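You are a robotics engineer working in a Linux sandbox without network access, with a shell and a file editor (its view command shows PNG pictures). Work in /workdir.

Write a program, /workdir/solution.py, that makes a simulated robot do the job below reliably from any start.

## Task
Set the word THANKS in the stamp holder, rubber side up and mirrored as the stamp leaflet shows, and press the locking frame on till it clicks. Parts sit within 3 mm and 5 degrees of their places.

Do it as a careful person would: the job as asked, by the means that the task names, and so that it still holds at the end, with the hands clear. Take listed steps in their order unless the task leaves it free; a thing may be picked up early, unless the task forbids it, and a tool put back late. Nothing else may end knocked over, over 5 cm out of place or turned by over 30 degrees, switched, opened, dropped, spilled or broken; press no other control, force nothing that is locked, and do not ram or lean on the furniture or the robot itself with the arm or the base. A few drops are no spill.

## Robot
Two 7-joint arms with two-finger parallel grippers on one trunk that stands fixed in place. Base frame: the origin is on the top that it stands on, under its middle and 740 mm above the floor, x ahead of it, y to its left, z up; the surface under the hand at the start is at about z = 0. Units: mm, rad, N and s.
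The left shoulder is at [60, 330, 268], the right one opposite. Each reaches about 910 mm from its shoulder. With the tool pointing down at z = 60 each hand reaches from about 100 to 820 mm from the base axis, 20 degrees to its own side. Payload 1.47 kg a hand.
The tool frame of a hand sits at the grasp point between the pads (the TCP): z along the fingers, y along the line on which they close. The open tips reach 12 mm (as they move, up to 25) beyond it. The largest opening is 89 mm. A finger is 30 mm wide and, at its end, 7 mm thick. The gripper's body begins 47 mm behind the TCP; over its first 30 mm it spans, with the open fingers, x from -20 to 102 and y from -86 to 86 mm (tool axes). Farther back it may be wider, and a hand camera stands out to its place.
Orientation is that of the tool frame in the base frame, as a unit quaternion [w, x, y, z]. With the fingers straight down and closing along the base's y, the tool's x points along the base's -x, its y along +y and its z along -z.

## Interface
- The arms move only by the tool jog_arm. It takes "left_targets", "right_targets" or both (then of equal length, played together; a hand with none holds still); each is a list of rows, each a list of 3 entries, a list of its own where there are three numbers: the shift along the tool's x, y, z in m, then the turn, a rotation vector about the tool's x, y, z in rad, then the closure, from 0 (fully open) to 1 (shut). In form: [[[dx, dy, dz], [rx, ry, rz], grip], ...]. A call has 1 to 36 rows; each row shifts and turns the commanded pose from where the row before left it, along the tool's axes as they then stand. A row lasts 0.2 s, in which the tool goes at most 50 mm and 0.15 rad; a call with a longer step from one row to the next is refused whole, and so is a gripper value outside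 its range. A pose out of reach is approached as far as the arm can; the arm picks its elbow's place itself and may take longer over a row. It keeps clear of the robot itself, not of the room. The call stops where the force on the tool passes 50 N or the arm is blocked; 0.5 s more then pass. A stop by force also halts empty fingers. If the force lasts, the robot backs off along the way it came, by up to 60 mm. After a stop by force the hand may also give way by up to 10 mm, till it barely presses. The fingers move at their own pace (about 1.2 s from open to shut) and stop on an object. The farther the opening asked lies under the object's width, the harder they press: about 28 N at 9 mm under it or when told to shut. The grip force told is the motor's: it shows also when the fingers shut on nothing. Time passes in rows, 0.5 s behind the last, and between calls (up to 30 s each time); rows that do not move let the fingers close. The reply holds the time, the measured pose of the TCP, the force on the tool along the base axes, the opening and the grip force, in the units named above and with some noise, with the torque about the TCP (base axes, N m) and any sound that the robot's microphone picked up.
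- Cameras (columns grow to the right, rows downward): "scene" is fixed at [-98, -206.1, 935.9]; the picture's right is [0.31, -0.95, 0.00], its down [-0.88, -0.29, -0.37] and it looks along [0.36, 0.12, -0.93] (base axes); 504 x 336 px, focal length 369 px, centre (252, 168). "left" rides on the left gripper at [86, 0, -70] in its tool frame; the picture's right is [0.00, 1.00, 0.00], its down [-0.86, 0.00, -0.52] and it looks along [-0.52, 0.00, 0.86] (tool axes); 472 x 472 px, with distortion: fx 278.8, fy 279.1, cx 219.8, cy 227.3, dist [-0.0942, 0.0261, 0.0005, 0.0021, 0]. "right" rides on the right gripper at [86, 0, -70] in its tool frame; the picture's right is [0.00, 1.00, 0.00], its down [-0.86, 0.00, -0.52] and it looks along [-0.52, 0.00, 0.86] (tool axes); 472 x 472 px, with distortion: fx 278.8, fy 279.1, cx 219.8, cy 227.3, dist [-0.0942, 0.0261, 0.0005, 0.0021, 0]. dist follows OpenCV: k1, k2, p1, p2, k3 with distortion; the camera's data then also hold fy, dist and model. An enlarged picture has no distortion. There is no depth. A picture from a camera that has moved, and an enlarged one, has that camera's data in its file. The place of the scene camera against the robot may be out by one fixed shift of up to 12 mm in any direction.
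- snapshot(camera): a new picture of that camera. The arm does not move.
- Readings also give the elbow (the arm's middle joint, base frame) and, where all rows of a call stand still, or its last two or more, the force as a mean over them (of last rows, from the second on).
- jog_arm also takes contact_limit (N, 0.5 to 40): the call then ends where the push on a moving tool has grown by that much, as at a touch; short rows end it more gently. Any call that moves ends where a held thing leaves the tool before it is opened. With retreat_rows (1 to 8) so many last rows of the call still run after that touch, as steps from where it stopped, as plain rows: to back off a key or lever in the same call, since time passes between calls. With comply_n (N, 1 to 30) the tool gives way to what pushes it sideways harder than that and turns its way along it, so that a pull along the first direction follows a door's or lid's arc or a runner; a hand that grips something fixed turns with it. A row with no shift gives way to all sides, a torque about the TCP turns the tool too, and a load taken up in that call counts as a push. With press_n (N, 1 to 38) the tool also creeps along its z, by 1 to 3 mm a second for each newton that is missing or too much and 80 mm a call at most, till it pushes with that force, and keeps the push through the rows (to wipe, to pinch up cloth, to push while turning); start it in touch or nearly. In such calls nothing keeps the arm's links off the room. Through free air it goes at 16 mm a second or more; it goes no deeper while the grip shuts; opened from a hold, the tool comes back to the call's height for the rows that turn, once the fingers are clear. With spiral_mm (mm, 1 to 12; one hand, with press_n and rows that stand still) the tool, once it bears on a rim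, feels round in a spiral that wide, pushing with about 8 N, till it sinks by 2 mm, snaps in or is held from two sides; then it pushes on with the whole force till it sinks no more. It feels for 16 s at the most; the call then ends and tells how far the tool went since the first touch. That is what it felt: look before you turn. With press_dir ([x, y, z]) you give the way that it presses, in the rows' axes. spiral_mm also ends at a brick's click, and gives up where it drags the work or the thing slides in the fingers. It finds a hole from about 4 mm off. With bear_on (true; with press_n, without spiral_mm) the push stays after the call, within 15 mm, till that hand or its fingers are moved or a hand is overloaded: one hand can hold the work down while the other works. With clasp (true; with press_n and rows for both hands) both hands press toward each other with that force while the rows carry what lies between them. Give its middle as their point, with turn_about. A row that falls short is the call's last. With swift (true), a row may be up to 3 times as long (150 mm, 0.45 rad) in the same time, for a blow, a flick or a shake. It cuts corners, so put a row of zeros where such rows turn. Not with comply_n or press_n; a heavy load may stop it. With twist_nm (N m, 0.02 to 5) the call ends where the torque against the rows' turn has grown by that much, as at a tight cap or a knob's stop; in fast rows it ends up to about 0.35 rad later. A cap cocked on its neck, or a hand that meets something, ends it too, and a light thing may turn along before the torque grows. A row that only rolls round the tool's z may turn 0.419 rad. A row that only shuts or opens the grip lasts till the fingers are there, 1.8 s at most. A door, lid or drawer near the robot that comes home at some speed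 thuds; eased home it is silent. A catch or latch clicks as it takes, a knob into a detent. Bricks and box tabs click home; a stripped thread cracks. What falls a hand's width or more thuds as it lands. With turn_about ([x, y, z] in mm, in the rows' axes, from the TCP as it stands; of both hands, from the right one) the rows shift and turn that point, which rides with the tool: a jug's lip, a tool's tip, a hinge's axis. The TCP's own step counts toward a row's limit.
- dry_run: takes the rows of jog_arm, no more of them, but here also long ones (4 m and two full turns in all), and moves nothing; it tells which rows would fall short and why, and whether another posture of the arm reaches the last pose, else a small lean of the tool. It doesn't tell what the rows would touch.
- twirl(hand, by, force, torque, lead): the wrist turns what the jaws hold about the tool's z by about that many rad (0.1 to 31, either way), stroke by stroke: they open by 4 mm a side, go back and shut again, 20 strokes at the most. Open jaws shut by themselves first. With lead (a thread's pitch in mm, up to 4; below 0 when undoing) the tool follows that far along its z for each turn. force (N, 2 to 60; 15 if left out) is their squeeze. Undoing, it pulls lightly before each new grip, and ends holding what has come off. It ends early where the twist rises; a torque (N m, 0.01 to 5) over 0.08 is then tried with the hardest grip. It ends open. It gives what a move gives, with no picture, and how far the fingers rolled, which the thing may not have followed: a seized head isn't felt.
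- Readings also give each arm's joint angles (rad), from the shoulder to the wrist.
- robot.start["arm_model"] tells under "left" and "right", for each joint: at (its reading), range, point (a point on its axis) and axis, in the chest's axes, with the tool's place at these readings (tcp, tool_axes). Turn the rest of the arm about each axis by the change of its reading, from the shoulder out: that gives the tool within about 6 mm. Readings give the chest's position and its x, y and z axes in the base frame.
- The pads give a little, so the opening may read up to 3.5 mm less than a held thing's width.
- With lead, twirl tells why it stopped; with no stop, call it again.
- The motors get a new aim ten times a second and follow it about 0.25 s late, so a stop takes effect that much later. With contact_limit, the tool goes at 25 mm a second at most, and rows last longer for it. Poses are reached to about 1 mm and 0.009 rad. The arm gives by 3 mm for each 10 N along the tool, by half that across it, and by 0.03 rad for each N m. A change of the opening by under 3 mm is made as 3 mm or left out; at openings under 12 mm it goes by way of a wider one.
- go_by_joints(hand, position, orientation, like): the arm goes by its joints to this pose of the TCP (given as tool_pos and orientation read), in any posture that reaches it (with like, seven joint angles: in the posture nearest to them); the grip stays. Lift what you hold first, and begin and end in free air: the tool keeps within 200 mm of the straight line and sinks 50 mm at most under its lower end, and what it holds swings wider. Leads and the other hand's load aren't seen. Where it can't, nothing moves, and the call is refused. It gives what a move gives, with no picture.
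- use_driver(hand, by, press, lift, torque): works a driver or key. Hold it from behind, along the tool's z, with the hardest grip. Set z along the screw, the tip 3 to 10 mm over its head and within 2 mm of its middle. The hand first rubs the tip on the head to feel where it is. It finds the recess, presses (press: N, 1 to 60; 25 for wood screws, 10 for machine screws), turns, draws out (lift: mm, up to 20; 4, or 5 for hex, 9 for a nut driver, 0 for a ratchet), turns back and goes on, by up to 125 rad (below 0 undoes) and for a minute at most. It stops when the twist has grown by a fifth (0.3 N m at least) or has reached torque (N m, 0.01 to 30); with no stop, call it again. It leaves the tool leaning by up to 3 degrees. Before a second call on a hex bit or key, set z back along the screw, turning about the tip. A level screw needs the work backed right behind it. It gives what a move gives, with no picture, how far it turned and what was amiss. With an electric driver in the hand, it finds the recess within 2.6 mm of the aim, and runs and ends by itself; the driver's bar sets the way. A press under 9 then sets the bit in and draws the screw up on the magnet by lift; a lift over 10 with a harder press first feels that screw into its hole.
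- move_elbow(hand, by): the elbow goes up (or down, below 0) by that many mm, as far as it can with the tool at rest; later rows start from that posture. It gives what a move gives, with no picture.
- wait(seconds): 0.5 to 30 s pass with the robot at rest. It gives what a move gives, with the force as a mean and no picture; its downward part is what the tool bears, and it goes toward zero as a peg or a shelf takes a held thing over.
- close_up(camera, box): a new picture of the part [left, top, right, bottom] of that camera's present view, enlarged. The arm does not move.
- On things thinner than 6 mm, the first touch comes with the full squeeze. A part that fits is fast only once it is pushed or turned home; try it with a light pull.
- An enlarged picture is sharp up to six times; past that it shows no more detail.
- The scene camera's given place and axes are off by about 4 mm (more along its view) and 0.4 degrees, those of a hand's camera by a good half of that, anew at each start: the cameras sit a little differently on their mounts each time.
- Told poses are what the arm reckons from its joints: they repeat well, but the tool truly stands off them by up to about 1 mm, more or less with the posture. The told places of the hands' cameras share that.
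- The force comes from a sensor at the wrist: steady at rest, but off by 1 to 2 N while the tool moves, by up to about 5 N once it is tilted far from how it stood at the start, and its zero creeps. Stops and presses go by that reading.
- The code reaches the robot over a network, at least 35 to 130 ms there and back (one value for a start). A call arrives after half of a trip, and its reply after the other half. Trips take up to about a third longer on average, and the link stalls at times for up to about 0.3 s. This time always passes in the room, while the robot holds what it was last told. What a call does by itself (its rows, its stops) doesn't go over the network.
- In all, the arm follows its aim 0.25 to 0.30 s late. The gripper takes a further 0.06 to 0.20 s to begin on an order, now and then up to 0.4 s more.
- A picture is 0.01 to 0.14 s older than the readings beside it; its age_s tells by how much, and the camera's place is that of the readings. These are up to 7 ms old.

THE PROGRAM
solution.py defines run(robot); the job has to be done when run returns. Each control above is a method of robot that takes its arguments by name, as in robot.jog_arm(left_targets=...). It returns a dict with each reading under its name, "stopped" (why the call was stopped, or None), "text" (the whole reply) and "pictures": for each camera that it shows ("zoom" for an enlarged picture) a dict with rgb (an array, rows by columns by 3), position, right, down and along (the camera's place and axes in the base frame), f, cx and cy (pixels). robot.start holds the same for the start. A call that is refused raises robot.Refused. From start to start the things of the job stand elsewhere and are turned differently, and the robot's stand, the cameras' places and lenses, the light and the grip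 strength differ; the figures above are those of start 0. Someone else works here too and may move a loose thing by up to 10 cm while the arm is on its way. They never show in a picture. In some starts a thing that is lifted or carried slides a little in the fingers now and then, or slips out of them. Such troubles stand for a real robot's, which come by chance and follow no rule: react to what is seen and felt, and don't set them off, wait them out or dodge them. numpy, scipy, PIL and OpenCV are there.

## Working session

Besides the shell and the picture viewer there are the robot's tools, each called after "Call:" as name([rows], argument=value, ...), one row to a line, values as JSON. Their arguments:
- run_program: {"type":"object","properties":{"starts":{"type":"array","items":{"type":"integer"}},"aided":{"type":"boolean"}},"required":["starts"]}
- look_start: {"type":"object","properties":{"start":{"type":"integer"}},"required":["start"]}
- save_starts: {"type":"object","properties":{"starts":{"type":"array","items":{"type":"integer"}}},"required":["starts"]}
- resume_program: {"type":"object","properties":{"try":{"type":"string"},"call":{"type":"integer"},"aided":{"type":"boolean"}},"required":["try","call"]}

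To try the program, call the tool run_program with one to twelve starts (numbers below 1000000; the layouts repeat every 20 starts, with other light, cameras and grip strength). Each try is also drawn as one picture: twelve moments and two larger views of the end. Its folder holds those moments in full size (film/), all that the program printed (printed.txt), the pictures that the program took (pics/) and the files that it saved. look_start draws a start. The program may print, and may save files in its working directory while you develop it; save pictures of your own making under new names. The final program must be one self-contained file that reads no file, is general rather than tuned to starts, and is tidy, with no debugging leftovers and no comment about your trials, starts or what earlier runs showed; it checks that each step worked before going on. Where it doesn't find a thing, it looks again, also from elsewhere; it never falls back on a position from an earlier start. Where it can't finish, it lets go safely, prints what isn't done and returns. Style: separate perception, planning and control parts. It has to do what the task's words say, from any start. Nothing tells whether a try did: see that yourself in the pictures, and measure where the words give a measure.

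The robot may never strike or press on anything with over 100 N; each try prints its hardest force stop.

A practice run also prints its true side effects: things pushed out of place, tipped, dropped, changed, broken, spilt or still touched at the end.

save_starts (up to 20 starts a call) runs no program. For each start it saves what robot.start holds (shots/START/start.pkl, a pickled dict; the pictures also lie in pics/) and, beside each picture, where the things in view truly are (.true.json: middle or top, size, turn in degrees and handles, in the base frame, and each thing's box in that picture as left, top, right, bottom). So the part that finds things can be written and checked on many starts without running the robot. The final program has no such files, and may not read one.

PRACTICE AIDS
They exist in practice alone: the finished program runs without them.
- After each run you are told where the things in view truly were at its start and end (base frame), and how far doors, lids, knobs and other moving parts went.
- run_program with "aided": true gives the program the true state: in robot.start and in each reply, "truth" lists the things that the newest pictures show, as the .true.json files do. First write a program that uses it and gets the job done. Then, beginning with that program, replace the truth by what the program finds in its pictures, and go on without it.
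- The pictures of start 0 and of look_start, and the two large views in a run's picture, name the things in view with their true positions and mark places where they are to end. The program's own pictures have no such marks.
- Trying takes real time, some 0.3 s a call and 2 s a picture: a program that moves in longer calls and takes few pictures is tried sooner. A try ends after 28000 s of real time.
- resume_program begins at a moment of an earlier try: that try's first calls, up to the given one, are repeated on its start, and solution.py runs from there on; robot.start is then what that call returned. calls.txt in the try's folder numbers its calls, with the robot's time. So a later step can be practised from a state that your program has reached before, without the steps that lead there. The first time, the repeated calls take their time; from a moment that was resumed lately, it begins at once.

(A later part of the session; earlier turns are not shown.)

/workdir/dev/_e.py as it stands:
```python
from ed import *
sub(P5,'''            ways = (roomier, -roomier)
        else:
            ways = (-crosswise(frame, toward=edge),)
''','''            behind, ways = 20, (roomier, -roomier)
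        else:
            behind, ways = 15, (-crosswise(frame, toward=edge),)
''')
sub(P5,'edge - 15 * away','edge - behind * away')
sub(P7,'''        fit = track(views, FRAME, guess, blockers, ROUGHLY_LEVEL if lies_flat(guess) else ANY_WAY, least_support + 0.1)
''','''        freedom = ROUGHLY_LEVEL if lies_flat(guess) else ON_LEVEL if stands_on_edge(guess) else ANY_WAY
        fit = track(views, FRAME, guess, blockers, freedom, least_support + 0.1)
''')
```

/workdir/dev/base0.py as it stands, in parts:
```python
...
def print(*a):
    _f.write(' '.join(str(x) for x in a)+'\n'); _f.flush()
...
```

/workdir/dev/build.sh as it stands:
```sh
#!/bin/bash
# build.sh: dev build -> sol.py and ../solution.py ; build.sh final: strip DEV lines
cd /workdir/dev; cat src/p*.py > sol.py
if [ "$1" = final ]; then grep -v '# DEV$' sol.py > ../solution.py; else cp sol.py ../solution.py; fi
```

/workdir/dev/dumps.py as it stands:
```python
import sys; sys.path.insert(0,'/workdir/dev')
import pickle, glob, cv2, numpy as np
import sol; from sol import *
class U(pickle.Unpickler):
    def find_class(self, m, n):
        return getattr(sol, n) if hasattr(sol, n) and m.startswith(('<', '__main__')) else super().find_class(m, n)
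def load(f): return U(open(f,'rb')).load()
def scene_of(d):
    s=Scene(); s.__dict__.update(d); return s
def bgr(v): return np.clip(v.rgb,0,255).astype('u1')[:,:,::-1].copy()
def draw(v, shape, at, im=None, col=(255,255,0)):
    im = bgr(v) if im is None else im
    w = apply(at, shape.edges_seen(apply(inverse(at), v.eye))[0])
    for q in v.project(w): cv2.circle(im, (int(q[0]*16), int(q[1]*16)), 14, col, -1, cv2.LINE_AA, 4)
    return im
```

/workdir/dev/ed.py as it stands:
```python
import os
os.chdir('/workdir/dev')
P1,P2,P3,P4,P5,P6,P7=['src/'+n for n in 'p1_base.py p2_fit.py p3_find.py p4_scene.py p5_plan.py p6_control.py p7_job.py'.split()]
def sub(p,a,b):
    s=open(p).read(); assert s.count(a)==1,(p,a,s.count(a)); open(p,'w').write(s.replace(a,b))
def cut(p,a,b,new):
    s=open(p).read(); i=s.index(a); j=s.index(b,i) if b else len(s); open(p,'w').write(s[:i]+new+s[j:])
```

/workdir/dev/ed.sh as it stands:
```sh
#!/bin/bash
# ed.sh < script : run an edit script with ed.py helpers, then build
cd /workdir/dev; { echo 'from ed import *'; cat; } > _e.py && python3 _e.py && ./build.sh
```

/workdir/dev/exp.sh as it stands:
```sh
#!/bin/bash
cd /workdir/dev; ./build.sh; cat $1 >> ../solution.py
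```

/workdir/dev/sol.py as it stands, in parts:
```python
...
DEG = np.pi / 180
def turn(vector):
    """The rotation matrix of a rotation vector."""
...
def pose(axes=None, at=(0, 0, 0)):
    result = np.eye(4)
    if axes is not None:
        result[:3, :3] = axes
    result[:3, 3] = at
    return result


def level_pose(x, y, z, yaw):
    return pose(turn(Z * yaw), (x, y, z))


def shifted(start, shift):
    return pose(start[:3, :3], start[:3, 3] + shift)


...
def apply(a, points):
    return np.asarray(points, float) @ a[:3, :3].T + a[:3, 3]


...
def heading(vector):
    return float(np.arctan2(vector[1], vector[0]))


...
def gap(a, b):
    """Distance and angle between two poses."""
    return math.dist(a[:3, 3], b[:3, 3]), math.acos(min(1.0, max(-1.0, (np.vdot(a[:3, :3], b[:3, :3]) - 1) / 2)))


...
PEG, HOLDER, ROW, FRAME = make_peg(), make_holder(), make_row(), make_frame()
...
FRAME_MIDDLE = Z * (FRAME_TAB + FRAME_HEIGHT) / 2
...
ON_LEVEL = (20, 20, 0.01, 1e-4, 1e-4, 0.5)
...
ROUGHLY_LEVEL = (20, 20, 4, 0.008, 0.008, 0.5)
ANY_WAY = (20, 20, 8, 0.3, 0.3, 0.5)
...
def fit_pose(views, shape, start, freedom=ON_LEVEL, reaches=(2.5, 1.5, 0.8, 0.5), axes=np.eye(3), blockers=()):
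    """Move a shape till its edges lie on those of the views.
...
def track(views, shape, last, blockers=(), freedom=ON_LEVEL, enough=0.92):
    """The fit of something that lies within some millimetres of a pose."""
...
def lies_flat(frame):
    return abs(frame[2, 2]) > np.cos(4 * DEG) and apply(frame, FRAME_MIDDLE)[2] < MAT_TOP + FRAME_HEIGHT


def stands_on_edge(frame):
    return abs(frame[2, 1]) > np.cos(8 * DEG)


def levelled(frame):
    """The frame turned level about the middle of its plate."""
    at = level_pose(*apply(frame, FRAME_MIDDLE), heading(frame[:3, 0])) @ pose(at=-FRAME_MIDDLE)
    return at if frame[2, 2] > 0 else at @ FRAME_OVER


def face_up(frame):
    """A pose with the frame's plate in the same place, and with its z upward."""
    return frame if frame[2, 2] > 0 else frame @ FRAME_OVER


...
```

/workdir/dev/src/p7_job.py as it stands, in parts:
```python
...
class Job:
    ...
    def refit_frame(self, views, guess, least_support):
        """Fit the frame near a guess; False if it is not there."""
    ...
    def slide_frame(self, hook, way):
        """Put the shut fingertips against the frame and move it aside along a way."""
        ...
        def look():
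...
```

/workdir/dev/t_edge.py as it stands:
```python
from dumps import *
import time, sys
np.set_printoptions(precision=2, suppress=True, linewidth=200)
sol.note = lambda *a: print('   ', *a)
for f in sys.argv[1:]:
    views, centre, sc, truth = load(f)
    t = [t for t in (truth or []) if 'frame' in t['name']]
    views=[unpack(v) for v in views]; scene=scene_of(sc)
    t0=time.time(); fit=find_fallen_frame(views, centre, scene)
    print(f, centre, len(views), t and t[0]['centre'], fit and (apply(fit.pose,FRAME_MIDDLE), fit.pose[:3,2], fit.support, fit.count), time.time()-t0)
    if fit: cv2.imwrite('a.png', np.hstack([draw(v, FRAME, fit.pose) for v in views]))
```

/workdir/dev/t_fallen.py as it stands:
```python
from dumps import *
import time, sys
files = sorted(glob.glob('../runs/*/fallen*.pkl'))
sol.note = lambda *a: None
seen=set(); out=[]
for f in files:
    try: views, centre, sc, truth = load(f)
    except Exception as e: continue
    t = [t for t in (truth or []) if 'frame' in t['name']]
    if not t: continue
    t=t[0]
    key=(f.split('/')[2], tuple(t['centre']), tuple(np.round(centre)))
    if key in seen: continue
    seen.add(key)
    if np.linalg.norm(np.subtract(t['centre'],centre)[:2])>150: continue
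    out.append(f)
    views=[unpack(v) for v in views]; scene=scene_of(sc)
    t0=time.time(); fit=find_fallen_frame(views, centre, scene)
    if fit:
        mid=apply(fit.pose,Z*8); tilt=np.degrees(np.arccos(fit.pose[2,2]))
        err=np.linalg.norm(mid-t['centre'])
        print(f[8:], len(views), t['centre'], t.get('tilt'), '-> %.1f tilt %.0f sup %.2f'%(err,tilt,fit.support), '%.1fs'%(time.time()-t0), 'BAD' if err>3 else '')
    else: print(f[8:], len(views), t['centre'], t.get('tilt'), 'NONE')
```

```bash
cd /workdir; wc -l runs/072_start7025/calls.txt; head -2 runs/072_start7025/calls.txt; awk '{printf "%s:%s ", $1, substr($4,1,3)}' runs/072_start7025/calls.txt | tail -c 2300; cd dev; ./exp.sh x_resume.py
```

```text
764 runs/072_start7025/calls.txt
1 1.2 s go_by_joints
2 2.3 s go_by_joints
wai 478:clo 479:jog 480:jog 481:jog 482:jog 483:wai 484:jog 485:wai 486:jog 487:sna 488:sna 489:wai 490:wai 491:jog 492:dry 493:dry 494:go_ 495:go_ 496:dry 497:wai 498:clo 499:clo 500:jog 501:dry 502:dry 503:go_ 504:go_ 505:dry 506:wai 507:clo 508:dry 509:dry 510:go_ 511:dry 512:wai 513:clo 514:dry 515:dry 516:go_ 517:dry 518:wai 519:clo 520:dry 521:dry 522:go_ 523:dry 524:wai 525:clo 526:clo 527:jog 528:dry 529:dry 530:go_ 531:dry 532:wai 533:clo 534:clo 535:dry 536:dry 537:go_ 538:dry 539:wai 540:clo 541:dry 542:dry 543:go_ 544:dry 545:wai 546:clo 547:dry 548:dry 549:go_ 550:go_ 551:dry 552:wai 553:clo 554:clo 555:dry 556:dry 557:go_ 558:dry 559:wai 560:clo 561:jog 562:dry 563:dry 564:go_ 565:dry 566:wai 567:clo 568:dry 569:dry 570:go_ 571:dry 572:wai 573:clo 574:dry 575:dry 576:go_ 577:dry 578:wai 579:clo 580:dry 581:dry 582:go_ 583:dry 584:wai 585:clo 586:clo 587:jog 588:dry 589:dry 590:dry 591:go_ 592:dry 593:jog 594:jog 595:jog 596:dry 597:dry 598:dry 599:go_ 600:dry 601:jog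 602:jog 603:jog 604:jog 605:wai 606:clo 607:wai 608:wai 609:jog 610:dry 611:dry 612:jog 613:go_ 614:dry 615:wai 616:clo 617:clo 618:dry 619:dry 620:go_ 621:dry 622:wai 623:clo 624:clo 625:dry 626:dry 627:go_ 628:dry 629:wai 630:clo 631:dry 632:dry 633:go_ 634:go_ 635:dry 636:wai 637:clo 638:dry 639:dry 640:go_ 641:dry 642:wai 643:clo 644:jog 645:dry 646:dry 647:go_ 648:dry 649:wai 650:clo 651:dry 652:dry 653:go_ 654:dry 655:wai 656:clo 657:dry 658:dry 659:go_ 660:dry 661:wai 662:clo 663:dry 664:dry 665:go_ 666:dry 667:wai 668:clo 669:clo 670:jog 671:dry 672:dry 673:dry 674:go_ 675:dry 676:jog 677:jog 678:jog 679:dry 680:dry 681:dry 682:go_ 683:dry 684:jog 685:jog 686:jog 687:jog 688:wai 689:clo 690:wai 691:wai 692:jog 693:dry 694:dry 695:go_ 696:go_ 697:dry 698:wai 699:clo 700:clo 701:dry 702:dry 703:go_ 704:dry 705:wai 706:clo 707:dry 708:dry 709:go_ 710:dry 711:wai 712:clo 713:dry 714:dry 715:go_ 716:go_ 717:dry 718:wai 719:clo 720:dry 721:dry 722:go_ 723:dry 724:wai 725:clo 726:jog 727:dry 728:dry 729:go_ 730:dry 731:wai 732:clo 733:dry 734:dry 735:go_ 736:dry 737:wai 738:clo 739:dry 740:dry 741:go_ 742:dry 743:wai 744:clo 745:dry 746:dry 747:go_ 748:dry 749:wai 750:clo 751:clo 752:jog 753:dry 754:dry 755:dry 756:go_ 757:dry 758:jog 759:jog 760:jog 761:dry 762:dry 763:dry 764:go_ 
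```

Call:
resume_program(try="072_start7025", call=605, aided=false)

```text
start 7025: the program ran to its end; ended at 961 s after 374 calls; force stops 0; side effects: none; picture: runs/073_start7025/film.png
truly, at the start (base frame, mm): pink letter peg middle [255.0, -87.0, 28.0], turned 171.0 degrees; yellow letter peg middle [396.0, -191.0, 28.0], turned -16.0 degrees; green letter peg middle [223.0, 64.0, 28.0], turned -82.0 degrees; blue letter peg middle [221.0, -35.0, 28.0], turned 32.0 degrees; orange letter peg middle [344.0, 73.0, 28.0], turned 2.0 degrees; purple letter peg middle [266.0, -163.0, 28.0], turned 55.0 degrees; locking frame middle [395.0, -50.0, 18.0], turned -88.0 degrees; stamp leaflet middle [580.0, -12.0, 133.0], turned -86.0 degrees; stamp holder middle [309.0, -50.0, 21.0], turned -90.0 degrees; stamp project board middle [327.0, -50.0, 14.0], turned -90.0 degrees
truly, at the end (base frame, mm): pink letter peg middle [310.0, -107.0, 38.0], turned -90.0 degrees; yellow letter peg middle [310.0, -84.0, 38.0], turned 91.0 degrees; green letter peg middle [310.0, -61.0, 38.0], turned -90.0 degrees; blue letter peg middle [310.0, -37.0, 38.0], turned 90.0 degrees; orange letter peg middle [310.0, -14.0, 38.0], turned -89.0 degrees; purple letter peg middle [309.0, 9.0, 38.0], turned 90.0 degrees; locking frame middle [310.0, -49.0, 30.0], turned -89.0 degrees; stamp holder middle [310.0, -49.0, 21.0], turned -90.0 degrees; stamp project board middle [327.0, -50.0, 14.0], turned -90.0 degrees; stamp leaflet middle [580.0, -12.0, 133.0], turned -86.0 degrees
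Looking again: the frame is no longer where it was
Looking again: the frame is no longer where it was
The word is set and the frame has clicked on.
```

Call:
resume_program(try="072_start7025", call=688, aided=false)

```text
start 7025: the program ran to its end; ended at 1043 s after 341 calls; force stops 0; side effects: none; picture: runs/074_start7025/film.png
truly, at the start (base frame, mm): pink letter peg middle [255.0, -87.0, 28.0], turned 171.0 degrees; yellow letter peg middle [396.0, -191.0, 28.0], turned -16.0 degrees; green letter peg middle [223.0, 64.0, 28.0], turned -82.0 degrees; blue letter peg middle [221.0, -35.0, 28.0], turned 32.0 degrees; orange letter peg middle [344.0, 73.0, 28.0], turned 2.0 degrees; purple letter peg middle [266.0, -163.0, 28.0], turned 55.0 degrees; locking frame middle [395.0, -50.0, 18.0], turned -88.0 degrees; stamp leaflet middle [580.0, -12.0, 133.0], turned -86.0 degrees; stamp holder middle [309.0, -50.0, 21.0], turned -90.0 degrees; stamp project board middle [327.0, -50.0, 14.0], turned -90.0 degrees
truly, at the end (base frame, mm): pink letter peg middle [311.0, -107.0, 38.0], turned -89.0 degrees; yellow letter peg middle [310.0, -84.0, 38.0], turned 91.0 degrees; green letter peg middle [310.0, -61.0, 38.0], turned -90.0 degrees; blue letter peg middle [310.0, -37.0, 38.0], turned 90.0 degrees; orange letter peg middle [310.0, -14.0, 38.0], turned -90.0 degrees; purple letter peg middle [310.0, 9.0, 38.0], turned 90.0 degrees; locking frame middle [310.0, -49.0, 30.0], turned -90.0 degrees; stamp holder middle [310.0, -49.0, 21.0], turned -90.0 degrees; stamp project board middle [327.0, -50.0, 14.0], turned -90.0 degrees; stamp leaflet middle [580.0, -12.0, 133.0], turned -86.0 degrees
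The word is set and the frame has clicked on.
```

```bash
cd /workdir; for r in 073 074; do echo == $r; grep "^fallen\|^hover\|^frame\|^HOOK\|^MISHAP\|^PASSED\|^set down" runs/${r}_start7025/log.txt | cut -c1-200 | head -24; done
```

```text
== 073
frame [ 399.43 -246.32   23.39] [ 0. -0.  1.] 0.26 55 -7.50
fallen [(0.29, 2101), (0.3, 2097), (0.22, 2064), (0.28, 2101), (0.28, 2100), (0.26, 2083)] [369.65 -94.58  33.42] [-0.97 -0.25  0.03] 0.62 0.11
hover frame nudge right [ 0.04 36.32 33.46] 0
frame [368.82 -89.88  29.43] [-0.97 -0.24  0.03] 0.74 265 -3.90
MISHAP Mishap('the frame is no longer where it was')
frame [369.79 -90.84  29.43] [-0.97 -0.24  0.03] 0.72 435 -3.90
frame [370.35 -90.51  29.41] [-0.97 -0.24  0.03] 0.70 419 -3.90
frame [369.84 -90.22  29.41] [-0.97 -0.24  0.03] 0.73 442 -3.90
frame [369.65 -94.58  33.42] [-0.97 -0.25  0.03] 0.00 0 0.10
frame [ 422.53 -191.51   23.  ] [0. 0. 1.] 0.00 0 -7.40
frame [368.7  -85.53  29.4 ] [-0.97 -0.25  0.03] 0.16 130 -3.90
fallen [(0.28, 2105), (0.28, 2105), (0.27, 2104), (0.27, 2104), (0.19, 2105), (0.19, 2105)] [369.34 -94.2   33.4 ] [-0.97 -0.25  0.04] 0.63 0.18
hover frame nudge right [ 0.03 36.15 33.57] 0
frame [368.92 -89.84  29.39] [-0.97 -0.24  0.04] 0.58 265 -3.80
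MISHAP Mishap('the frame is no longer where it was')
frame [369.64 -90.48  29.4 ] [-0.97 -0.24  0.04] 0.56 438 -3.80
frame [370.26 -90.67  29.4 ] [-0.97 -0.24  0.04] 0.57 454 -3.80
frame [369.82 -90.47  29.39] [-0.97 -0.24  0.04] 0.65 437 -3.80
frame [369.34 -94.2   33.4 ] [-0.97 -0.25  0.04] 0.00 0 0.20
frame [331.44 -93.76  23.  ] [0. 0. 1.] 0.00 0 -12.50
frame [369.64 -88.91  29.38] [-0.97 -0.25  0.04] 0.21 99 -3.80
fallen [(0.3, 2107), (0.3, 2107), (0.3, 2106), (0.3, 2106), (0.22, 2044), (0.22, 2044)] [369.36 -93.65  34.49] [-0.97 -0.25  0.04] 0.61 1.16
hover frame nudge right [ 0.05 36.28 33.49] 0
frame [368.76 -89.79  30.49] [-0.97 -0.24  0.04] 0.71 265 -2.80
== 074
fallen [(0.21, 1953), (0.24, 1963), (0.24, 1963), (0.24, 1809), (0.24, 1809), (0.21, 1952)] [ 394.21 -145.42   34.73] [-0.96  0.27 -0.01] 0.63 1.21
hover frame nudge right [ 0.08 36.82 -7.13] 0
frame [ 394.3  -146.05   30.73] [-0.96  0.27 -0.01] 0.89 249 -2.80
HOOK [0.46 0.  ] [ 0.08 36.82 -7.13]
frame [ 394.45 -147.73   34.74] [-0.96  0.27 -0.01] 0.19 525 1.20
frame [ 366.54 -139.74   15.5 ] [ 0. -0.  1.] 0.72 533 -5.60
frame [ 395.5  -147.27   34.74] [-0.96  0.27 -0.01] 0.22 290 1.20
frame [ 367.27 -138.43   14.76] [-0.  0.  1.] 0.84 387 -4.90
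frame [ 392.6  -145.24   26.73] [-0.96  0.27 -0.01] 0.19 451 -6.50
frame [ 367.91 -139.43   12.79] [-0.  0.  1.] 0.74 536 -6.50
frame [ 394.3  -146.05   30.73] [-0.96  0.27 -0.01] 0.00 0 -2.80
frame [ 393.67 -139.84   26.69] [-0.98  0.2  -0.01] 0.03 150 -6.50
fallen [(0.96, 1960), (0.96, 1962), (0.96, 1965), (0.96, 1963), (0.96, 1974), (0.96, 1962)] [ 368.15 -138.69   13.6 ] [ 0.01  0.   -1.  ] 0.97 0.17
hover frame flip left [36.   0.  -9.4] 60.00
frame [ 368.25 -139.29   13.29] [ 0.01 -0.   -1.  ] 0.98 475 0.10
PASSED True 45.90
set down lay [ 385.58 -140.52   10.  ]
hover frame insert right [ 0.   0.  33.5] 60.00
frame [ 385.61 -140.78   23.03] [-0. -0.  1.] 1.00 509 -0.20
frame [309.47 -49.43  35.96] [ 0. -0.  1.] 1.00 240 0.00
frame height 1.25
frame [309.75 -48.93  35.08] [ 0. -0.  1.] 0.96 251 -0.50
frame height 0.08
```

```bash
cd /workdir/dev; ./ed.sh <<'E'
sub(P3,'''        fit = fit_pose(views, shape, last @ pose(at=nudge), freedom, (4, 2.5, 1.5, 0.8, 0.5), blockers=blockers)
''','''        start = shifted(last, turn(Z * heading(last[:3, 0])) @ nudge)
        fit = fit_pose(views, shape, start, freedom, (4, 2.5, 1.5, 0.8, 0.5), blockers=blockers)
''')
E
./exp.sh x_resume.py; (python t_fallen.py > o3.txt 2>&1 &) ; sleep 1
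```

```text
(no output)
```

Call:
resume_program(try="072_start7025", call=605, aided=false)

```text
start 7025: the program ran to its end; ended at 886 s after 276 calls; force stops 0; side effects: none; picture: runs/075_start7025/film.png
truly, at the start (base frame, mm): pink letter peg middle [255.0, -87.0, 28.0], turned 171.0 degrees; yellow letter peg middle [396.0, -191.0, 28.0], turned -16.0 degrees; green letter peg middle [223.0, 64.0, 28.0], turned -82.0 degrees; blue letter peg middle [221.0, -35.0, 28.0], turned 32.0 degrees; orange letter peg middle [344.0, 73.0, 28.0], turned 2.0 degrees; purple letter peg middle [266.0, -163.0, 28.0], turned 55.0 degrees; locking frame middle [395.0, -50.0, 18.0], turned -88.0 degrees; stamp leaflet middle [580.0, -12.0, 133.0], turned -86.0 degrees; stamp holder middle [309.0, -50.0, 21.0], turned -90.0 degrees; stamp project board middle [327.0, -50.0, 14.0], turned -90.0 degrees
truly, at the end (base frame, mm): pink letter peg middle [311.0, -106.0, 38.0], turned -90.0 degrees; yellow letter peg middle [310.0, -83.0, 38.0], turned 90.0 degrees; green letter peg middle [310.0, -59.0, 38.0], turned -90.0 degrees; blue letter peg middle [310.0, -36.0, 38.0], turned 90.0 degrees; orange letter peg middle [310.0, -13.0, 38.0], turned -88.0 degrees; purple letter peg middle [309.0, 10.0, 38.0], turned 90.0 degrees; locking frame middle [310.0, -48.0, 30.0], turned -89.0 degrees; stamp holder middle [310.0, -48.0, 21.0], turned -90.0 degrees; stamp project board middle [327.0, -50.0, 14.0], turned -90.0 degrees; stamp leaflet middle [580.0, -12.0, 133.0], turned -86.0 degrees
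Looking again: the frame is no longer where it was
The word is set and the frame has clicked on.
```

```bash
cd /workdir; for r in 075; do echo == $r; grep "^fallen\|^hover\|^frame\|^HOOK\|^MISHAP\|^PASSED\|^set down" runs/${r}_start7025/log.txt | cut -c1-170 | head -24; done; sleep 400; wc -l dev/o3.txt dev/o2.txt
```

```text
== 075
frame [ 398.05 -242.04   23.43] [-0. -0.  1.] 0.26 58 -7.10
frame [ 337.25 -211.44   23.  ] [0. 0. 1.] 0.00 0 -9.80
fallen [(0.27, 2099), (0.27, 2099), (0.27, 2097), (0.27, 2097), (0.23, 2037), (0.23, 2037)] [369.82 -95.89  34.35] [-0.97 -0.25  0.05] 0.61 0.92
hover frame nudge right [ 0.06 36.08 33.61] 0
frame [371.13 -89.73  34.35] [-0.97 -0.24  0.05] 0.37 339 0.90
MISHAP Mishap('the frame is no longer where it was')
frame [367.61 -90.19  34.35] [-0.97 -0.25  0.05] 0.38 520 0.90
frame [368.08 -89.72  34.35] [-0.97 -0.24  0.05] 0.41 504 0.90
frame [366.45 -90.5   34.35] [-0.97 -0.24  0.05] 0.50 527 0.90
frame [369.82 -95.89  34.35] [-0.97 -0.25  0.05] 0.00 0 0.90
frame [373.41 -85.72  34.35] [-0.97 -0.24  0.05] 0.13 130 0.90
fallen [(0.3, 2102), (0.3, 2099), (0.29, 2102), (0.28, 2101), (0.28, 2110), (0.29, 2102)] [368.87 -91.37  32.95] [ 0.97  0.25 -0.03] 0.63 -0.46
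hover frame nudge right [ -0.06 -36.48  -7.35] 0
frame [368.44 -89.81  32.95] [ 0.97  0.25 -0.03] 0.52 311 -0.50
HOOK [0.51 0.  ] [ -0.06 -36.48  -7.35]
frame [369.26 -91.54  32.95] [ 0.97  0.25 -0.03] 0.27 495 -0.50
frame [398.06 -83.05  22.81] [ 0. -0.  1.] 1.00 525 -0.40
hover frame insert right [ 0.  -0.  33.5] 60.00
frame [399.19 -82.59  22.91] [ 0. -0.  1.] 1.00 509 -0.30
frame [309.61 -49.66  35.71] [ 0. -0.  1.] 1.00 240 0.20
frame height 1.34
frame [309.44 -48.14  34.38] [ 0. -0.  1.] 1.00 241 0.20
frame height 0.60
   0 dev/o3.txt
  66 dev/o2.txt
  66 total
```

```bash
cd /workdir/dev; sleep 200; wc -l o3.txt; diff <(cut -d' ' -f1-12 o2.txt | sed 's/ [0-9.]*s *$//; s/ [0-9.]*s BAD//') <(cut -d' ' -f1-12 o3.txt | sed 's/ [0-9.]*s *$//; s/ [0-9.]*s BAD//') | head -40; pgrep -f t_fallen
```

```text
0 o3.txt
1,66d0
< 030_start24/fallen001.pkl 4 [352.0, -12.0, 24.0] 34 -> 9.2 tilt 146 sup 0.82
< 030_start24/fallen003.pkl 4 [366.0, -13.0, 18.0] 180 -> 1.3 tilt 180 sup 0.94
< 030_start24/fallen004.pkl 4 [392.0, -12.0, 18.0] 180 -> 1.3 tilt 180 sup 0.93
< 030_start24/fallen008.pkl 4 [397.0, -13.0, 18.0] 180 -> 2.0 tilt 180 sup 0.92
< 030_start24/fallen013.pkl 4 [347.0, -6.0, 23.0] 25 -> 1.4 tilt 24 sup 0.77
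< 030_start24/fallen015.pkl 4 [386.0, 8.0, 18.0] 180 -> 2.3 tilt 180 sup 0.96
< 031_start24/fallen001.pkl 4 [392.0, 13.0, 18.0] 180 -> 1.3 tilt 180 sup 0.93
< 031_start24/fallen006.pkl 4 [371.0, 32.0, 18.0] 180 -> 1.7 tilt 180 sup 0.98
< 031_start24/fallen011.pkl 4 [353.0, 24.0, 22.0] 21 -> 1.4 tilt 20 sup 0.78
< 031_start24/fallen013.pkl 4 [377.0, 6.0, 18.0] 180 -> 1.2 tilt 180 sup 0.97
< 031_start24/fallen018.pkl 4 [384.0, 15.0, 18.0] 180 -> 1.7 tilt 180 sup 0.95
< 035_start40/fallen006.pkl 4 [295.0, 0.0, 18.0] 0 -> 1.6 tilt 0 sup 0.97
< 035_start40/fallen043.pkl 4 [296.0, 0.0, 18.0] 0 -> 1.5 tilt 0 sup 0.96
< 035_start49/fallen007.pkl 4 [295.0, 0.0, 18.0] 0 -> 1.8 tilt 0 sup 0.95
< 035_start51/fallen016.pkl 4 [295.0, 50.0, 18.0] 0 -> 1.2 tilt 0 sup 0.93
< 035_start54/fallen006.pkl 4 [295.0, 50.0, 18.0] 0 -> 1.3 tilt 1 sup 0.97
< 035_start54/fallen056.pkl 4 [297.0, 50.0, 18.0] 0 -> 1.7 tilt 1 sup 0.94
< 039_start40/fallen006.pkl 4 [295.0, 0.0, 18.0] 0 -> 1.5 tilt 1 sup 0.96
< 039_start49/fallen007.pkl 4 [295.0, 0.0, 18.0] 0 -> 1.6 tilt 0 sup 0.96
< 039_start49/fallen041.pkl 4 [297.0, 0.0, 18.0] 0 -> 1.6 tilt 0 sup 0.95
< 039_start51/fallen013.pkl 4 [295.0, 50.0, 18.0] 0 -> 1.3 tilt 0 sup 0.93
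< 039_start54/fallen006.pkl 4 [295.0, 50.0, 18.0] 0 -> 1.5 tilt 0 sup 0.97
< 040_start0/fallen006.pkl 4 [295.0, 0.0, 18.0] 0 -> 1.8 tilt 1 sup 0.94
< 041_start49/fallen007.pkl 4 [295.0, 0.0, 18.0] 0 -> 1.9 tilt 0 sup 0.94
< 042_start71/fallen006.pkl 4 [295.0, 50.0, 18.0] 0 -> 1.6 tilt 1 sup 0.91
< 042_start74/fallen006.pkl 4 [295.0, 50.0, 18.0] 0 -> 0.9 tilt 0 sup 0.95
< 053_start100/fallen006.pkl 4 [295.0, 0.0, 18.0] 0 -> 1.0 tilt 1 sup 0.94
< 053_start11/fallen006.pkl 4 [295.0, 50.0, 18.0] 0 -> 1.7 tilt 1 sup 0.95
< 053_start14/fallen006.pkl 4 [295.0, 50.0, 18.0] 0 -> 0.9 tilt 1 sup 0.93
< 056_start111/fallen006.pkl 4 [295.0, 50.0, 18.0] 0 -> 0.9 tilt 0 sup 0.94
< 056_start129/fallen006.pkl 4 [295.0, 0.0, 18.0] 0 -> 1.3 tilt 1 sup 0.92
< 057_start111/fallen000.pkl 4 [205.0, 51.0, 47.0] 46 -> 1.7 tilt 46 sup 0.98
< 058_start111/fallen000.pkl 4 [205.0, 51.0, 47.0] 46 -> 1.5 tilt 46 sup 0.98
< 058_start111/fallen001.pkl 4 [176.0, 52.0, 24.0] 38 -> 9.3 tilt 142 sup 0.95
< 059_start111/fallen000.pkl 4 [205.0, 51.0, 47.0] 46 -> 12.3 tilt 134 sup 0.82
< 059_start111/fallen001.pkl 4 [175.0, 59.0, 24.0] 40 -> 9.5 tilt 140 sup 0.98
< 060_start111/fallen000.pkl 4 [205.0, 51.0, 47.0] 46 -> 1.7 tilt 46 sup 0.98
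< 060_start111/fallen001.pkl 4 [179.0, 51.0, 25.0] 42 -> 8.7 tilt 139 sup 0.98
< 060_start111/fallen002.pkl 4 [170.0, 54.0, 22.0] 23 -> 9.6 tilt 157 sup 0.85
18312
```

```bash
cd /workdir/dev; ./ed.sh <<'E'
cut(P3,'def levelled(frame):','def face_up(','''def levelled(frame):
    """The frame turned about the middle of its plate till it lies flat or stands upright."""
    roll = np.round(np.arctan2(frame[2, 1], frame[2, 2]) / (90 * DEG)) * 90 * DEG
    at = level_pose(*apply(frame, FRAME_MIDDLE), heading(frame[:3, 0]))
    return at @ pose(turn(X * roll)) @ pose(at=-FRAME_MIDDLE)


''')
sub(P3,'''    if abs(best.pose[2, 2]) > np.cos(7 * DEG):
''','''    if gap(best.pose, levelled(best.pose))[1] < 7 * DEG:
''')
E
python t_edge.py ../runs/069_start7025/fallen000.pkl $(ls ../runs/07[2345]_start7025/fallen*.pkl) 2>&1 | grep -v "^    fallen" | cut -c9-220
```

```text
069_start7025/fallen000.pkl [345.72 -49.2   10.  ] 4 [398.0, 14.0, 33.0] (array([392.15,  13.78,  32.18]), array([ 1.  ,  0.03, -0.02]), 0.6633410453796387, 1328) 15.874333381652832
072_start7025/fallen000.pkl [345.64 -49.84  10.  ] 4 [398.0, 14.0, 33.0] (array([391.98,  13.65,  34.83]), array([-1.  , -0.03,  0.02]), 0.6662569642066956, 1700) 13.61489748954773
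072_start7025/fallen001.pkl [345.64 -49.84  10.  ] 4 [375.0, -89.0, 33.0] (array([368.96, -91.17,  33.81]), array([-0.97, -0.25,  0.02]), 0.6529536843299866, 1736) 15.032981157302856
072_start7025/fallen002.pkl [345.64 -49.84  10.  ] 4 [400.0, -147.0, 33.0] (array([ 393.92, -145.95,   34.71]), array([-0.96,  0.26, -0.01]), 0.6638144850730896, 1762) 15.99789810180664
073_start7025/fallen000.pkl [345.91 -49.94  10.  ] 4 [] (array([370.93, -97.83,  33.24]), array([-0.97, -0.25,  0.01]), 0.6638405323028564, 1731) 13.828363180160522
073_start7025/fallen001.pkl [345.91 -49.94  10.  ] 4 [] (array([370.63, -97.36,  33.1 ]), array([-0.97, -0.25,  0.02]), 0.649088978767395, 1731) 15.120178461074829
073_start7025/fallen002.pkl [345.91 -49.94  10.  ] 4 [] (array([370.68, -97.03,  34.33]), array([-0.97, -0.25,  0.01]), 0.6616067290306091, 1731) 14.45571231842041
074_start7025/fallen000.pkl [345.61 -50.51  10.  ] 4 [] (array([ 394.08, -145.89,   34.59]), array([-0.96,  0.26, -0.01]), 0.6686471104621887, 1761) 14.744462966918945
074_start7025/fallen001.pkl [345.61 -50.51  10.  ] 4 [] (array([ 368.15, -138.69,   13.6 ]), array([ 0.01,  0.  , -1.  ]), 0.9712027311325073, 1771) 13.376525402069092
075_start7025/fallen000.pkl [345.6  -49.75  10.  ] 4 [] (array([369.02, -91.19,  32.91]), array([-0.97, -0.25,  0.01]), 0.6468124389648438, 1737) 14.875349760055542
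075_start7025/fallen001.pkl [345.6  -49.75  10.  ] 4 [] (array([369.17, -92.22,  32.87]), array([ 0.97,  0.25, -0.02]), 0.6503626704216003, 1768) 15.018341779708862
```

```bash
cd /workdir/dev; ./ed.sh <<'E'
sub(P3,'''        start = shifted(last, turn(Z * heading(last[:3, 0])) @ nudge)
        fit = fit_pose(views, shape, start, freedom, (4, 2.5, 1.5, 0.8, 0.5), blockers=blockers)
''','''        fit = fit_pose(views, shape, last @ pose(at=nudge), freedom, (4, 2.5, 1.5, 0.8, 0.5), blockers=blockers)
''')
sub(P7,'''        freedom = ROUGHLY_LEVEL if lies_flat(guess) else ON_LEVEL if stands_on_edge(guess) else ANY_WAY
        fit = track(views, FRAME, guess, blockers, freedom, least_support + 0.1)
''','''        fit = track(views, FRAME, guess, blockers, ROUGHLY_LEVEL if lies_flat(guess) else ANY_WAY, least_support + 0.1)
''')
sub(P7,'''            view = self.hands[grasp.hand].camera.look(frame[:3, 3], 110)
            if not self.refit_frame([view], frame, 0.5 if stands_on_edge(frame) else 0.7):
''','''            if stands_on_edge(frame):  # from above, a close look would show too little of it
                return self.slide_frame(grasp, self.planner.nudge)
            if not self.refit_frame([self.hands[grasp.hand].camera.look(frame[:3, 3], 110)], frame, 0.7):
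''')
E
for f in src/p*.py; do diff src_bak_ctx11b/$(basename $f) $f; done | cut -c1-130 | grep -c .; ./exp.sh x_resume.py; wc -l o3.txt; python - <<'E'
a={l.split()[0]:l for l in open('o2.txt')}
for l in open('o3.txt'):
    k=l.split()[0]
    cut=lambda s: s.split('->')[-1].split('sup')[0]
    if k not in a or cut(a[k])!=cut(l): print(l.strip(), '| was', a.get(k,'-').split('->')[-1].strip())
E
```

```text
110
83 o3.txt
059_start111/fallen000.pkl 4 [205.0, 51.0, 47.0] 46 -> 1.6 tilt 46 sup 0.98 9.8s | was 12.3 tilt 134 sup 0.82 9.2s BAD
062_start120/fallen021.pkl 4 [124.0, -7.0, 18.0] 180 -> 7.9 tilt 180 sup 0.88 10.1s BAD | was 1.2 tilt 180 sup 0.89 9.0s
064_start125/fallen001.pkl 4 [252.0, -53.0, 18.0] 180 -> 0.7 tilt 180 sup 0.70 17.1s | was -
064_start125/fallen002.pkl 4 [233.0, -52.0, 18.0] 180 -> 0.7 tilt 179 sup 1.00 12.7s | was -
064_start125/fallen007.pkl 4 [251.0, -49.0, 18.0] 180 -> 0.5 tilt 179 sup 0.81 13.1s | was -
064_start125/fallen008.pkl 4 [231.0, -49.0, 18.0] 180 -> 0.5 tilt 180 sup 0.78 13.3s | was -
065_start120/fallen000.pkl 4 [295.0, 0.0, 18.0] 0 -> 1.4 tilt 1 sup 0.92 14.3s | was -
065_start120/fallen002.pkl 4 [148.0, -2.0, 18.0] 180 -> 1.0 tilt 180 sup 0.69 15.1s | was -
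065_start120/fallen003.pkl 4 [129.0, -4.0, 18.0] 180 -> 1.2 tilt 180 sup 0.69 14.7s | was -
065_start120/fallen008.pkl 4 [152.0, -9.0, 18.0] 180 -> 1.3 tilt 180 sup 0.71 14.7s | was -
065_start120/fallen009.pkl 4 [132.0, -9.0, 18.0] 180 -> 0.9 tilt 180 sup 0.68 13.5s | was -
069_start7025/fallen000.pkl 4 [398.0, 14.0, 33.0] 90 -> 10.9 tilt 91 sup 0.68 13.8s BAD | was -
069_start7025/fallen002.pkl 4 [398.0, 14.0, 33.0] 90 -> 2.2 tilt 90 sup 0.70 13.9s | was -
070_start7025/fallen000.pkl 4 [398.0, 14.0, 33.0] 90 -> 10.9 tilt 91 sup 0.68 13.8s BAD | was -
071_start7025/fallen000.pkl 4 [398.0, 14.0, 33.0] 90 -> 10.7 tilt 91 sup 0.69 13.6s BAD | was -
071_start7025/fallen001.pkl 4 [369.0, 13.0, 18.0] 180 -> 0.8 tilt 180 sup 0.98 15.5s | was -
072_start7025/fallen000.pkl 4 [398.0, 14.0, 33.0] 90 -> 2.5 tilt 89 sup 0.64 15.3s | was -
072_start7025/fallen001.pkl 4 [375.0, -89.0, 33.0] 90 -> 3.1 tilt 88 sup 0.69 15.4s BAD | was -
072_start7025/fallen002.pkl 4 [400.0, -147.0, 33.0] 90 -> 2.3 tilt 90 sup 0.66 14.3s | was -
```

Call:
resume_program(try="072_start7025", call=605, aided=false)

```text
start 7025: the program ran to its end; ended at 843 s after 237 calls; force stops 0; side effects: none; picture: runs/076_start7025/film.png
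truly, at the start (base frame, mm): pink letter peg middle [255.0, -87.0, 28.0], turned 171.0 degrees; yellow letter peg middle [396.0, -191.0, 28.0], turned -16.0 degrees; green letter peg middle [223.0, 64.0, 28.0], turned -82.0 degrees; blue letter peg middle [221.0, -35.0, 28.0], turned 32.0 degrees; orange letter peg middle [344.0, 73.0, 28.0], turned 2.0 degrees; purple letter peg middle [266.0, -163.0, 28.0], turned 55.0 degrees; locking frame middle [395.0, -50.0, 18.0], turned -88.0 degrees; stamp leaflet middle [580.0, -12.0, 133.0], turned -86.0 degrees; stamp holder middle [309.0, -50.0, 21.0], turned -90.0 degrees; stamp project board middle [327.0, -50.0, 14.0], turned -90.0 degrees
truly, at the end (base frame, mm): pink letter peg middle [310.0, -107.0, 38.0], turned -90.0 degrees; yellow letter peg middle [310.0, -84.0, 38.0], turned 90.0 degrees; green letter peg middle [309.0, -60.0, 38.0], turned -90.0 degrees; blue letter peg middle [309.0, -37.0, 38.0], turned 90.0 degrees; orange letter peg middle [309.0, -14.0, 38.0], turned -90.0 degrees; purple letter peg middle [309.0, 9.0, 38.0], turned 90.0 degrees; locking frame middle [310.0, -49.0, 30.0], turned -90.0 degrees; stamp holder middle [310.0, -49.0, 21.0], turned -90.0 degrees; stamp project board middle [327.0, -50.0, 14.0], turned -90.0 degrees; stamp leaflet middle [580.0, -12.0, 133.0], turned -86.0 degrees
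Looking again: the right arm was stopped on its way: stopped in row 1 (right hand): the held thing left the tool; the commanded pose is now the measured one
The word is set and the frame has clicked on.
```

```bash
cd /workdir/dev; cp -r src src_bak_ctx12a; ./build.sh final; cd ..; python dev/t_lint.py; awk 'length>120' solution.py; grep -n "note(\|dump(\|snap(\|DEV\|open(" solution.py; python -c "import ast;ast.parse(open('solution.py').read())"; diff dev/final_v068.py solution.py; cp solution.py dev/final_v077.py
```

```text
once: []
attrs never read: set()
undefined: set()
350a351
> FRAME_ON_EDGE = pose(turn(X * np.pi / 2), -Z * FRAME_HALF[1]) @ pose(at=-FRAME_MIDDLE)  # from its upper side's middle
613c614
< # The frame seen squarely, and at a slant.
---
> # The frame seen squarely and at a slant, and its upper side when it stands on edge.
614a616
> FRAME_EDGE_PATTERN = Pattern((FRAME_HALF[0] + 9, 14), 2, MAT_COLOUR).patch((FRAME_HALF[0], 4), PAPER_COLOUR)
882a885,888
> def stands_on_edge(frame):
>     return abs(frame[2, 1]) > np.cos(8 * DEG)
> 
> 
884,886c890,893
<     """The frame turned level about the middle of its plate."""
<     at = level_pose(*apply(frame, FRAME_MIDDLE), heading(frame[:3, 0])) @ pose(at=-FRAME_MIDDLE)
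<     return at if frame[2, 2] > 0 else at @ FRAME_OVER
---
>     """The frame turned about the middle of its plate till it lies flat or stands upright."""
>     roll = np.round(np.arctan2(frame[2, 1], frame[2, 2]) / (90 * DEG)) * 90 * DEG
>     at = level_pose(*apply(frame, FRAME_MIDDLE), heading(frame[:3, 0]))
>     return at @ pose(turn(X * roll)) @ pose(at=-FRAME_MIDDLE)
909c916
<     """The fit of the frame, which may lie either way up or lean on something, seen from several sides; or None."""
---
>     """The fit of the frame, which may lie either way up, lean or stand on edge, seen from several sides; or None."""
923c930,934
<     likely, yaws, blockers = [], np.arange(-180, 0, 3) * DEG, scene.blockers([FRAME])
---
>     def spotted(view, pattern, height):
>         yaws = np.arange(-180, 0, 3) * DEG
>         return pattern.search(view, (*centre[:2], MAT_TOP + height), 200, yaws, whiteness, before_leaflet)[0][1]
> 
>     likely, blockers = [], scene.blockers([FRAME])
925,926c936
<         _, seen = pattern.search(view, (*centre[:2], MAT_TOP + 18), 200, yaws, whiteness, before_leaflet)[0]
<         guesses = frame_guesses(view, seen)
---
>         guesses = frame_guesses(view, spotted(view, pattern, 18))
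930a941
>     fits += [fitted(spotted(view, FRAME_EDGE_PATTERN, 2 * FRAME_HALF[1]) @ FRAME_ON_EDGE) for view in views]
934c945
<     if abs(best.pose[2, 2]) > np.cos(7 * DEG):
---
>     if gap(best.pose, levelled(best.pose))[1] < 7 * DEG:
1259,1261c1270,1273
< def downhill_across(frame):
<     """The level direction from the frame's upper long side to its lower one."""
<     return unit(frame[:3, 1] * (1, 1, 0)) * (-1 if frame[2, 1] > 0 else 1)
---
> def crosswise(frame, toward=None):
>     """The level direction across the frame's length; of the two, the one toward a point."""
>     across = unit(np.cross(Z, frame[:3, 0]))
>     return -across if toward is not None and across @ (toward - apply(frame, FRAME_MIDDLE)) < 0 else across
1517c1529,1530
<         yield 'drag', self.hooks_for_frame(frame)
---
>         if not stands_on_edge(frame):
>             yield 'drag', self.hooks_for_frame(frame)
1543,1545c1556,1558
<     def drag_ends(self, frame):
<         """Flat poses a short way to each side of the frame, as (room, pose); none would tip over the mat's edge."""
<         scene, yaw = self.scene, heading(frame[:3, 0])
---
>     def roomiest_beside(self, frame):
>         """The flat pose a short way beside the frame where it has the most room and can't tip over the mat's edge."""
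>         scene, yaw, options = self.scene, heading(frame[:3, 0]), []
1548c1561
<             spot = apply(frame, FRAME_MIDDLE) + turn(Z * yaw) @ (0, length, 0)
---
>             spot = apply(frame, FRAME_MIDDLE) + length * crosswise(frame)
1553c1566,1567
<                 yield min(box.distance(apply(end, FRAME_SKIN)).min() for box in obstacles), end
---
>                 options.append((min(box.distance(apply(end, FRAME_SKIN)).min() for box in obstacles), end))
>         return max(options, key=lambda option: option[0])[1]
1557,1559c1571,1572
<         middle = apply(frame, FRAME_MIDDLE)
<         _, end = max(self.drag_ends(frame), key=lambda option: option[0])
<         aside = unit((end[:3, 3] - middle) * (1, 1, 0))
---
>         end = self.roomiest_beside(frame)
>         aside = crosswise(frame, toward=end[:3, 3])
1567,1571c1580,1592
<         """Places for shut fingertips behind the upper edge of a leaning frame, from where they can push it off."""
<         relief, away = self.relief([FRAME]), downhill_across(frame)
<         edge = apply(frame, FRAME_MIDDLE) - frame[:3, 1] * np.sign(frame[:3, 1] @ away) * FRAME_HALF[1]
<         for depth, spin in itertools.product((11, 8, 5, 2), (-90 * DEG, 90 * DEG)):
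<             tool = pose(tool_axes(heading(away) + spin), edge - 15 * away + Z * (finger_reach(0) - depth))
---
>         """Places for shut fingertips behind the frame's upper edge, from where they can push it flat.
> 
>         One that leans is pushed downhill; one that stands on edge is tipped over, at best to where it has room.
>         """
>         relief = self.relief([FRAME])
>         edge = apply(frame, FRAME_MIDDLE + Y * np.copysign(FRAME_HALF[1], frame[2, 1]))
>         if stands_on_edge(frame):
>             roomier = crosswise(frame, toward=self.roomiest_beside(frame)[:3, 3])
>             behind, ways = 20, (roomier, -roomier)
>         else:
>             behind, ways = 15, (-crosswise(frame, toward=edge),)
>         for away, depth, spin in itertools.product(ways, (11, 8, 5, 2), (-90 * DEG, 90 * DEG)):
>             tool = pose(tool_axes(heading(away) + spin), edge - behind * away + Z * (finger_reach(0) - depth))
1578c1599
<         return line(tool, shifted(tool, 56 * downhill_across(frame)), 4)
---
>         return line(tool, shifted(tool, -56 * crosswise(frame, toward=tool[:3, 3])), 4)
2471a2493,2494
>             if stands_on_edge(frame):  # from above, a close look would show too little of it
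>                 return self.slide_frame(grasp, self.planner.nudge)
```

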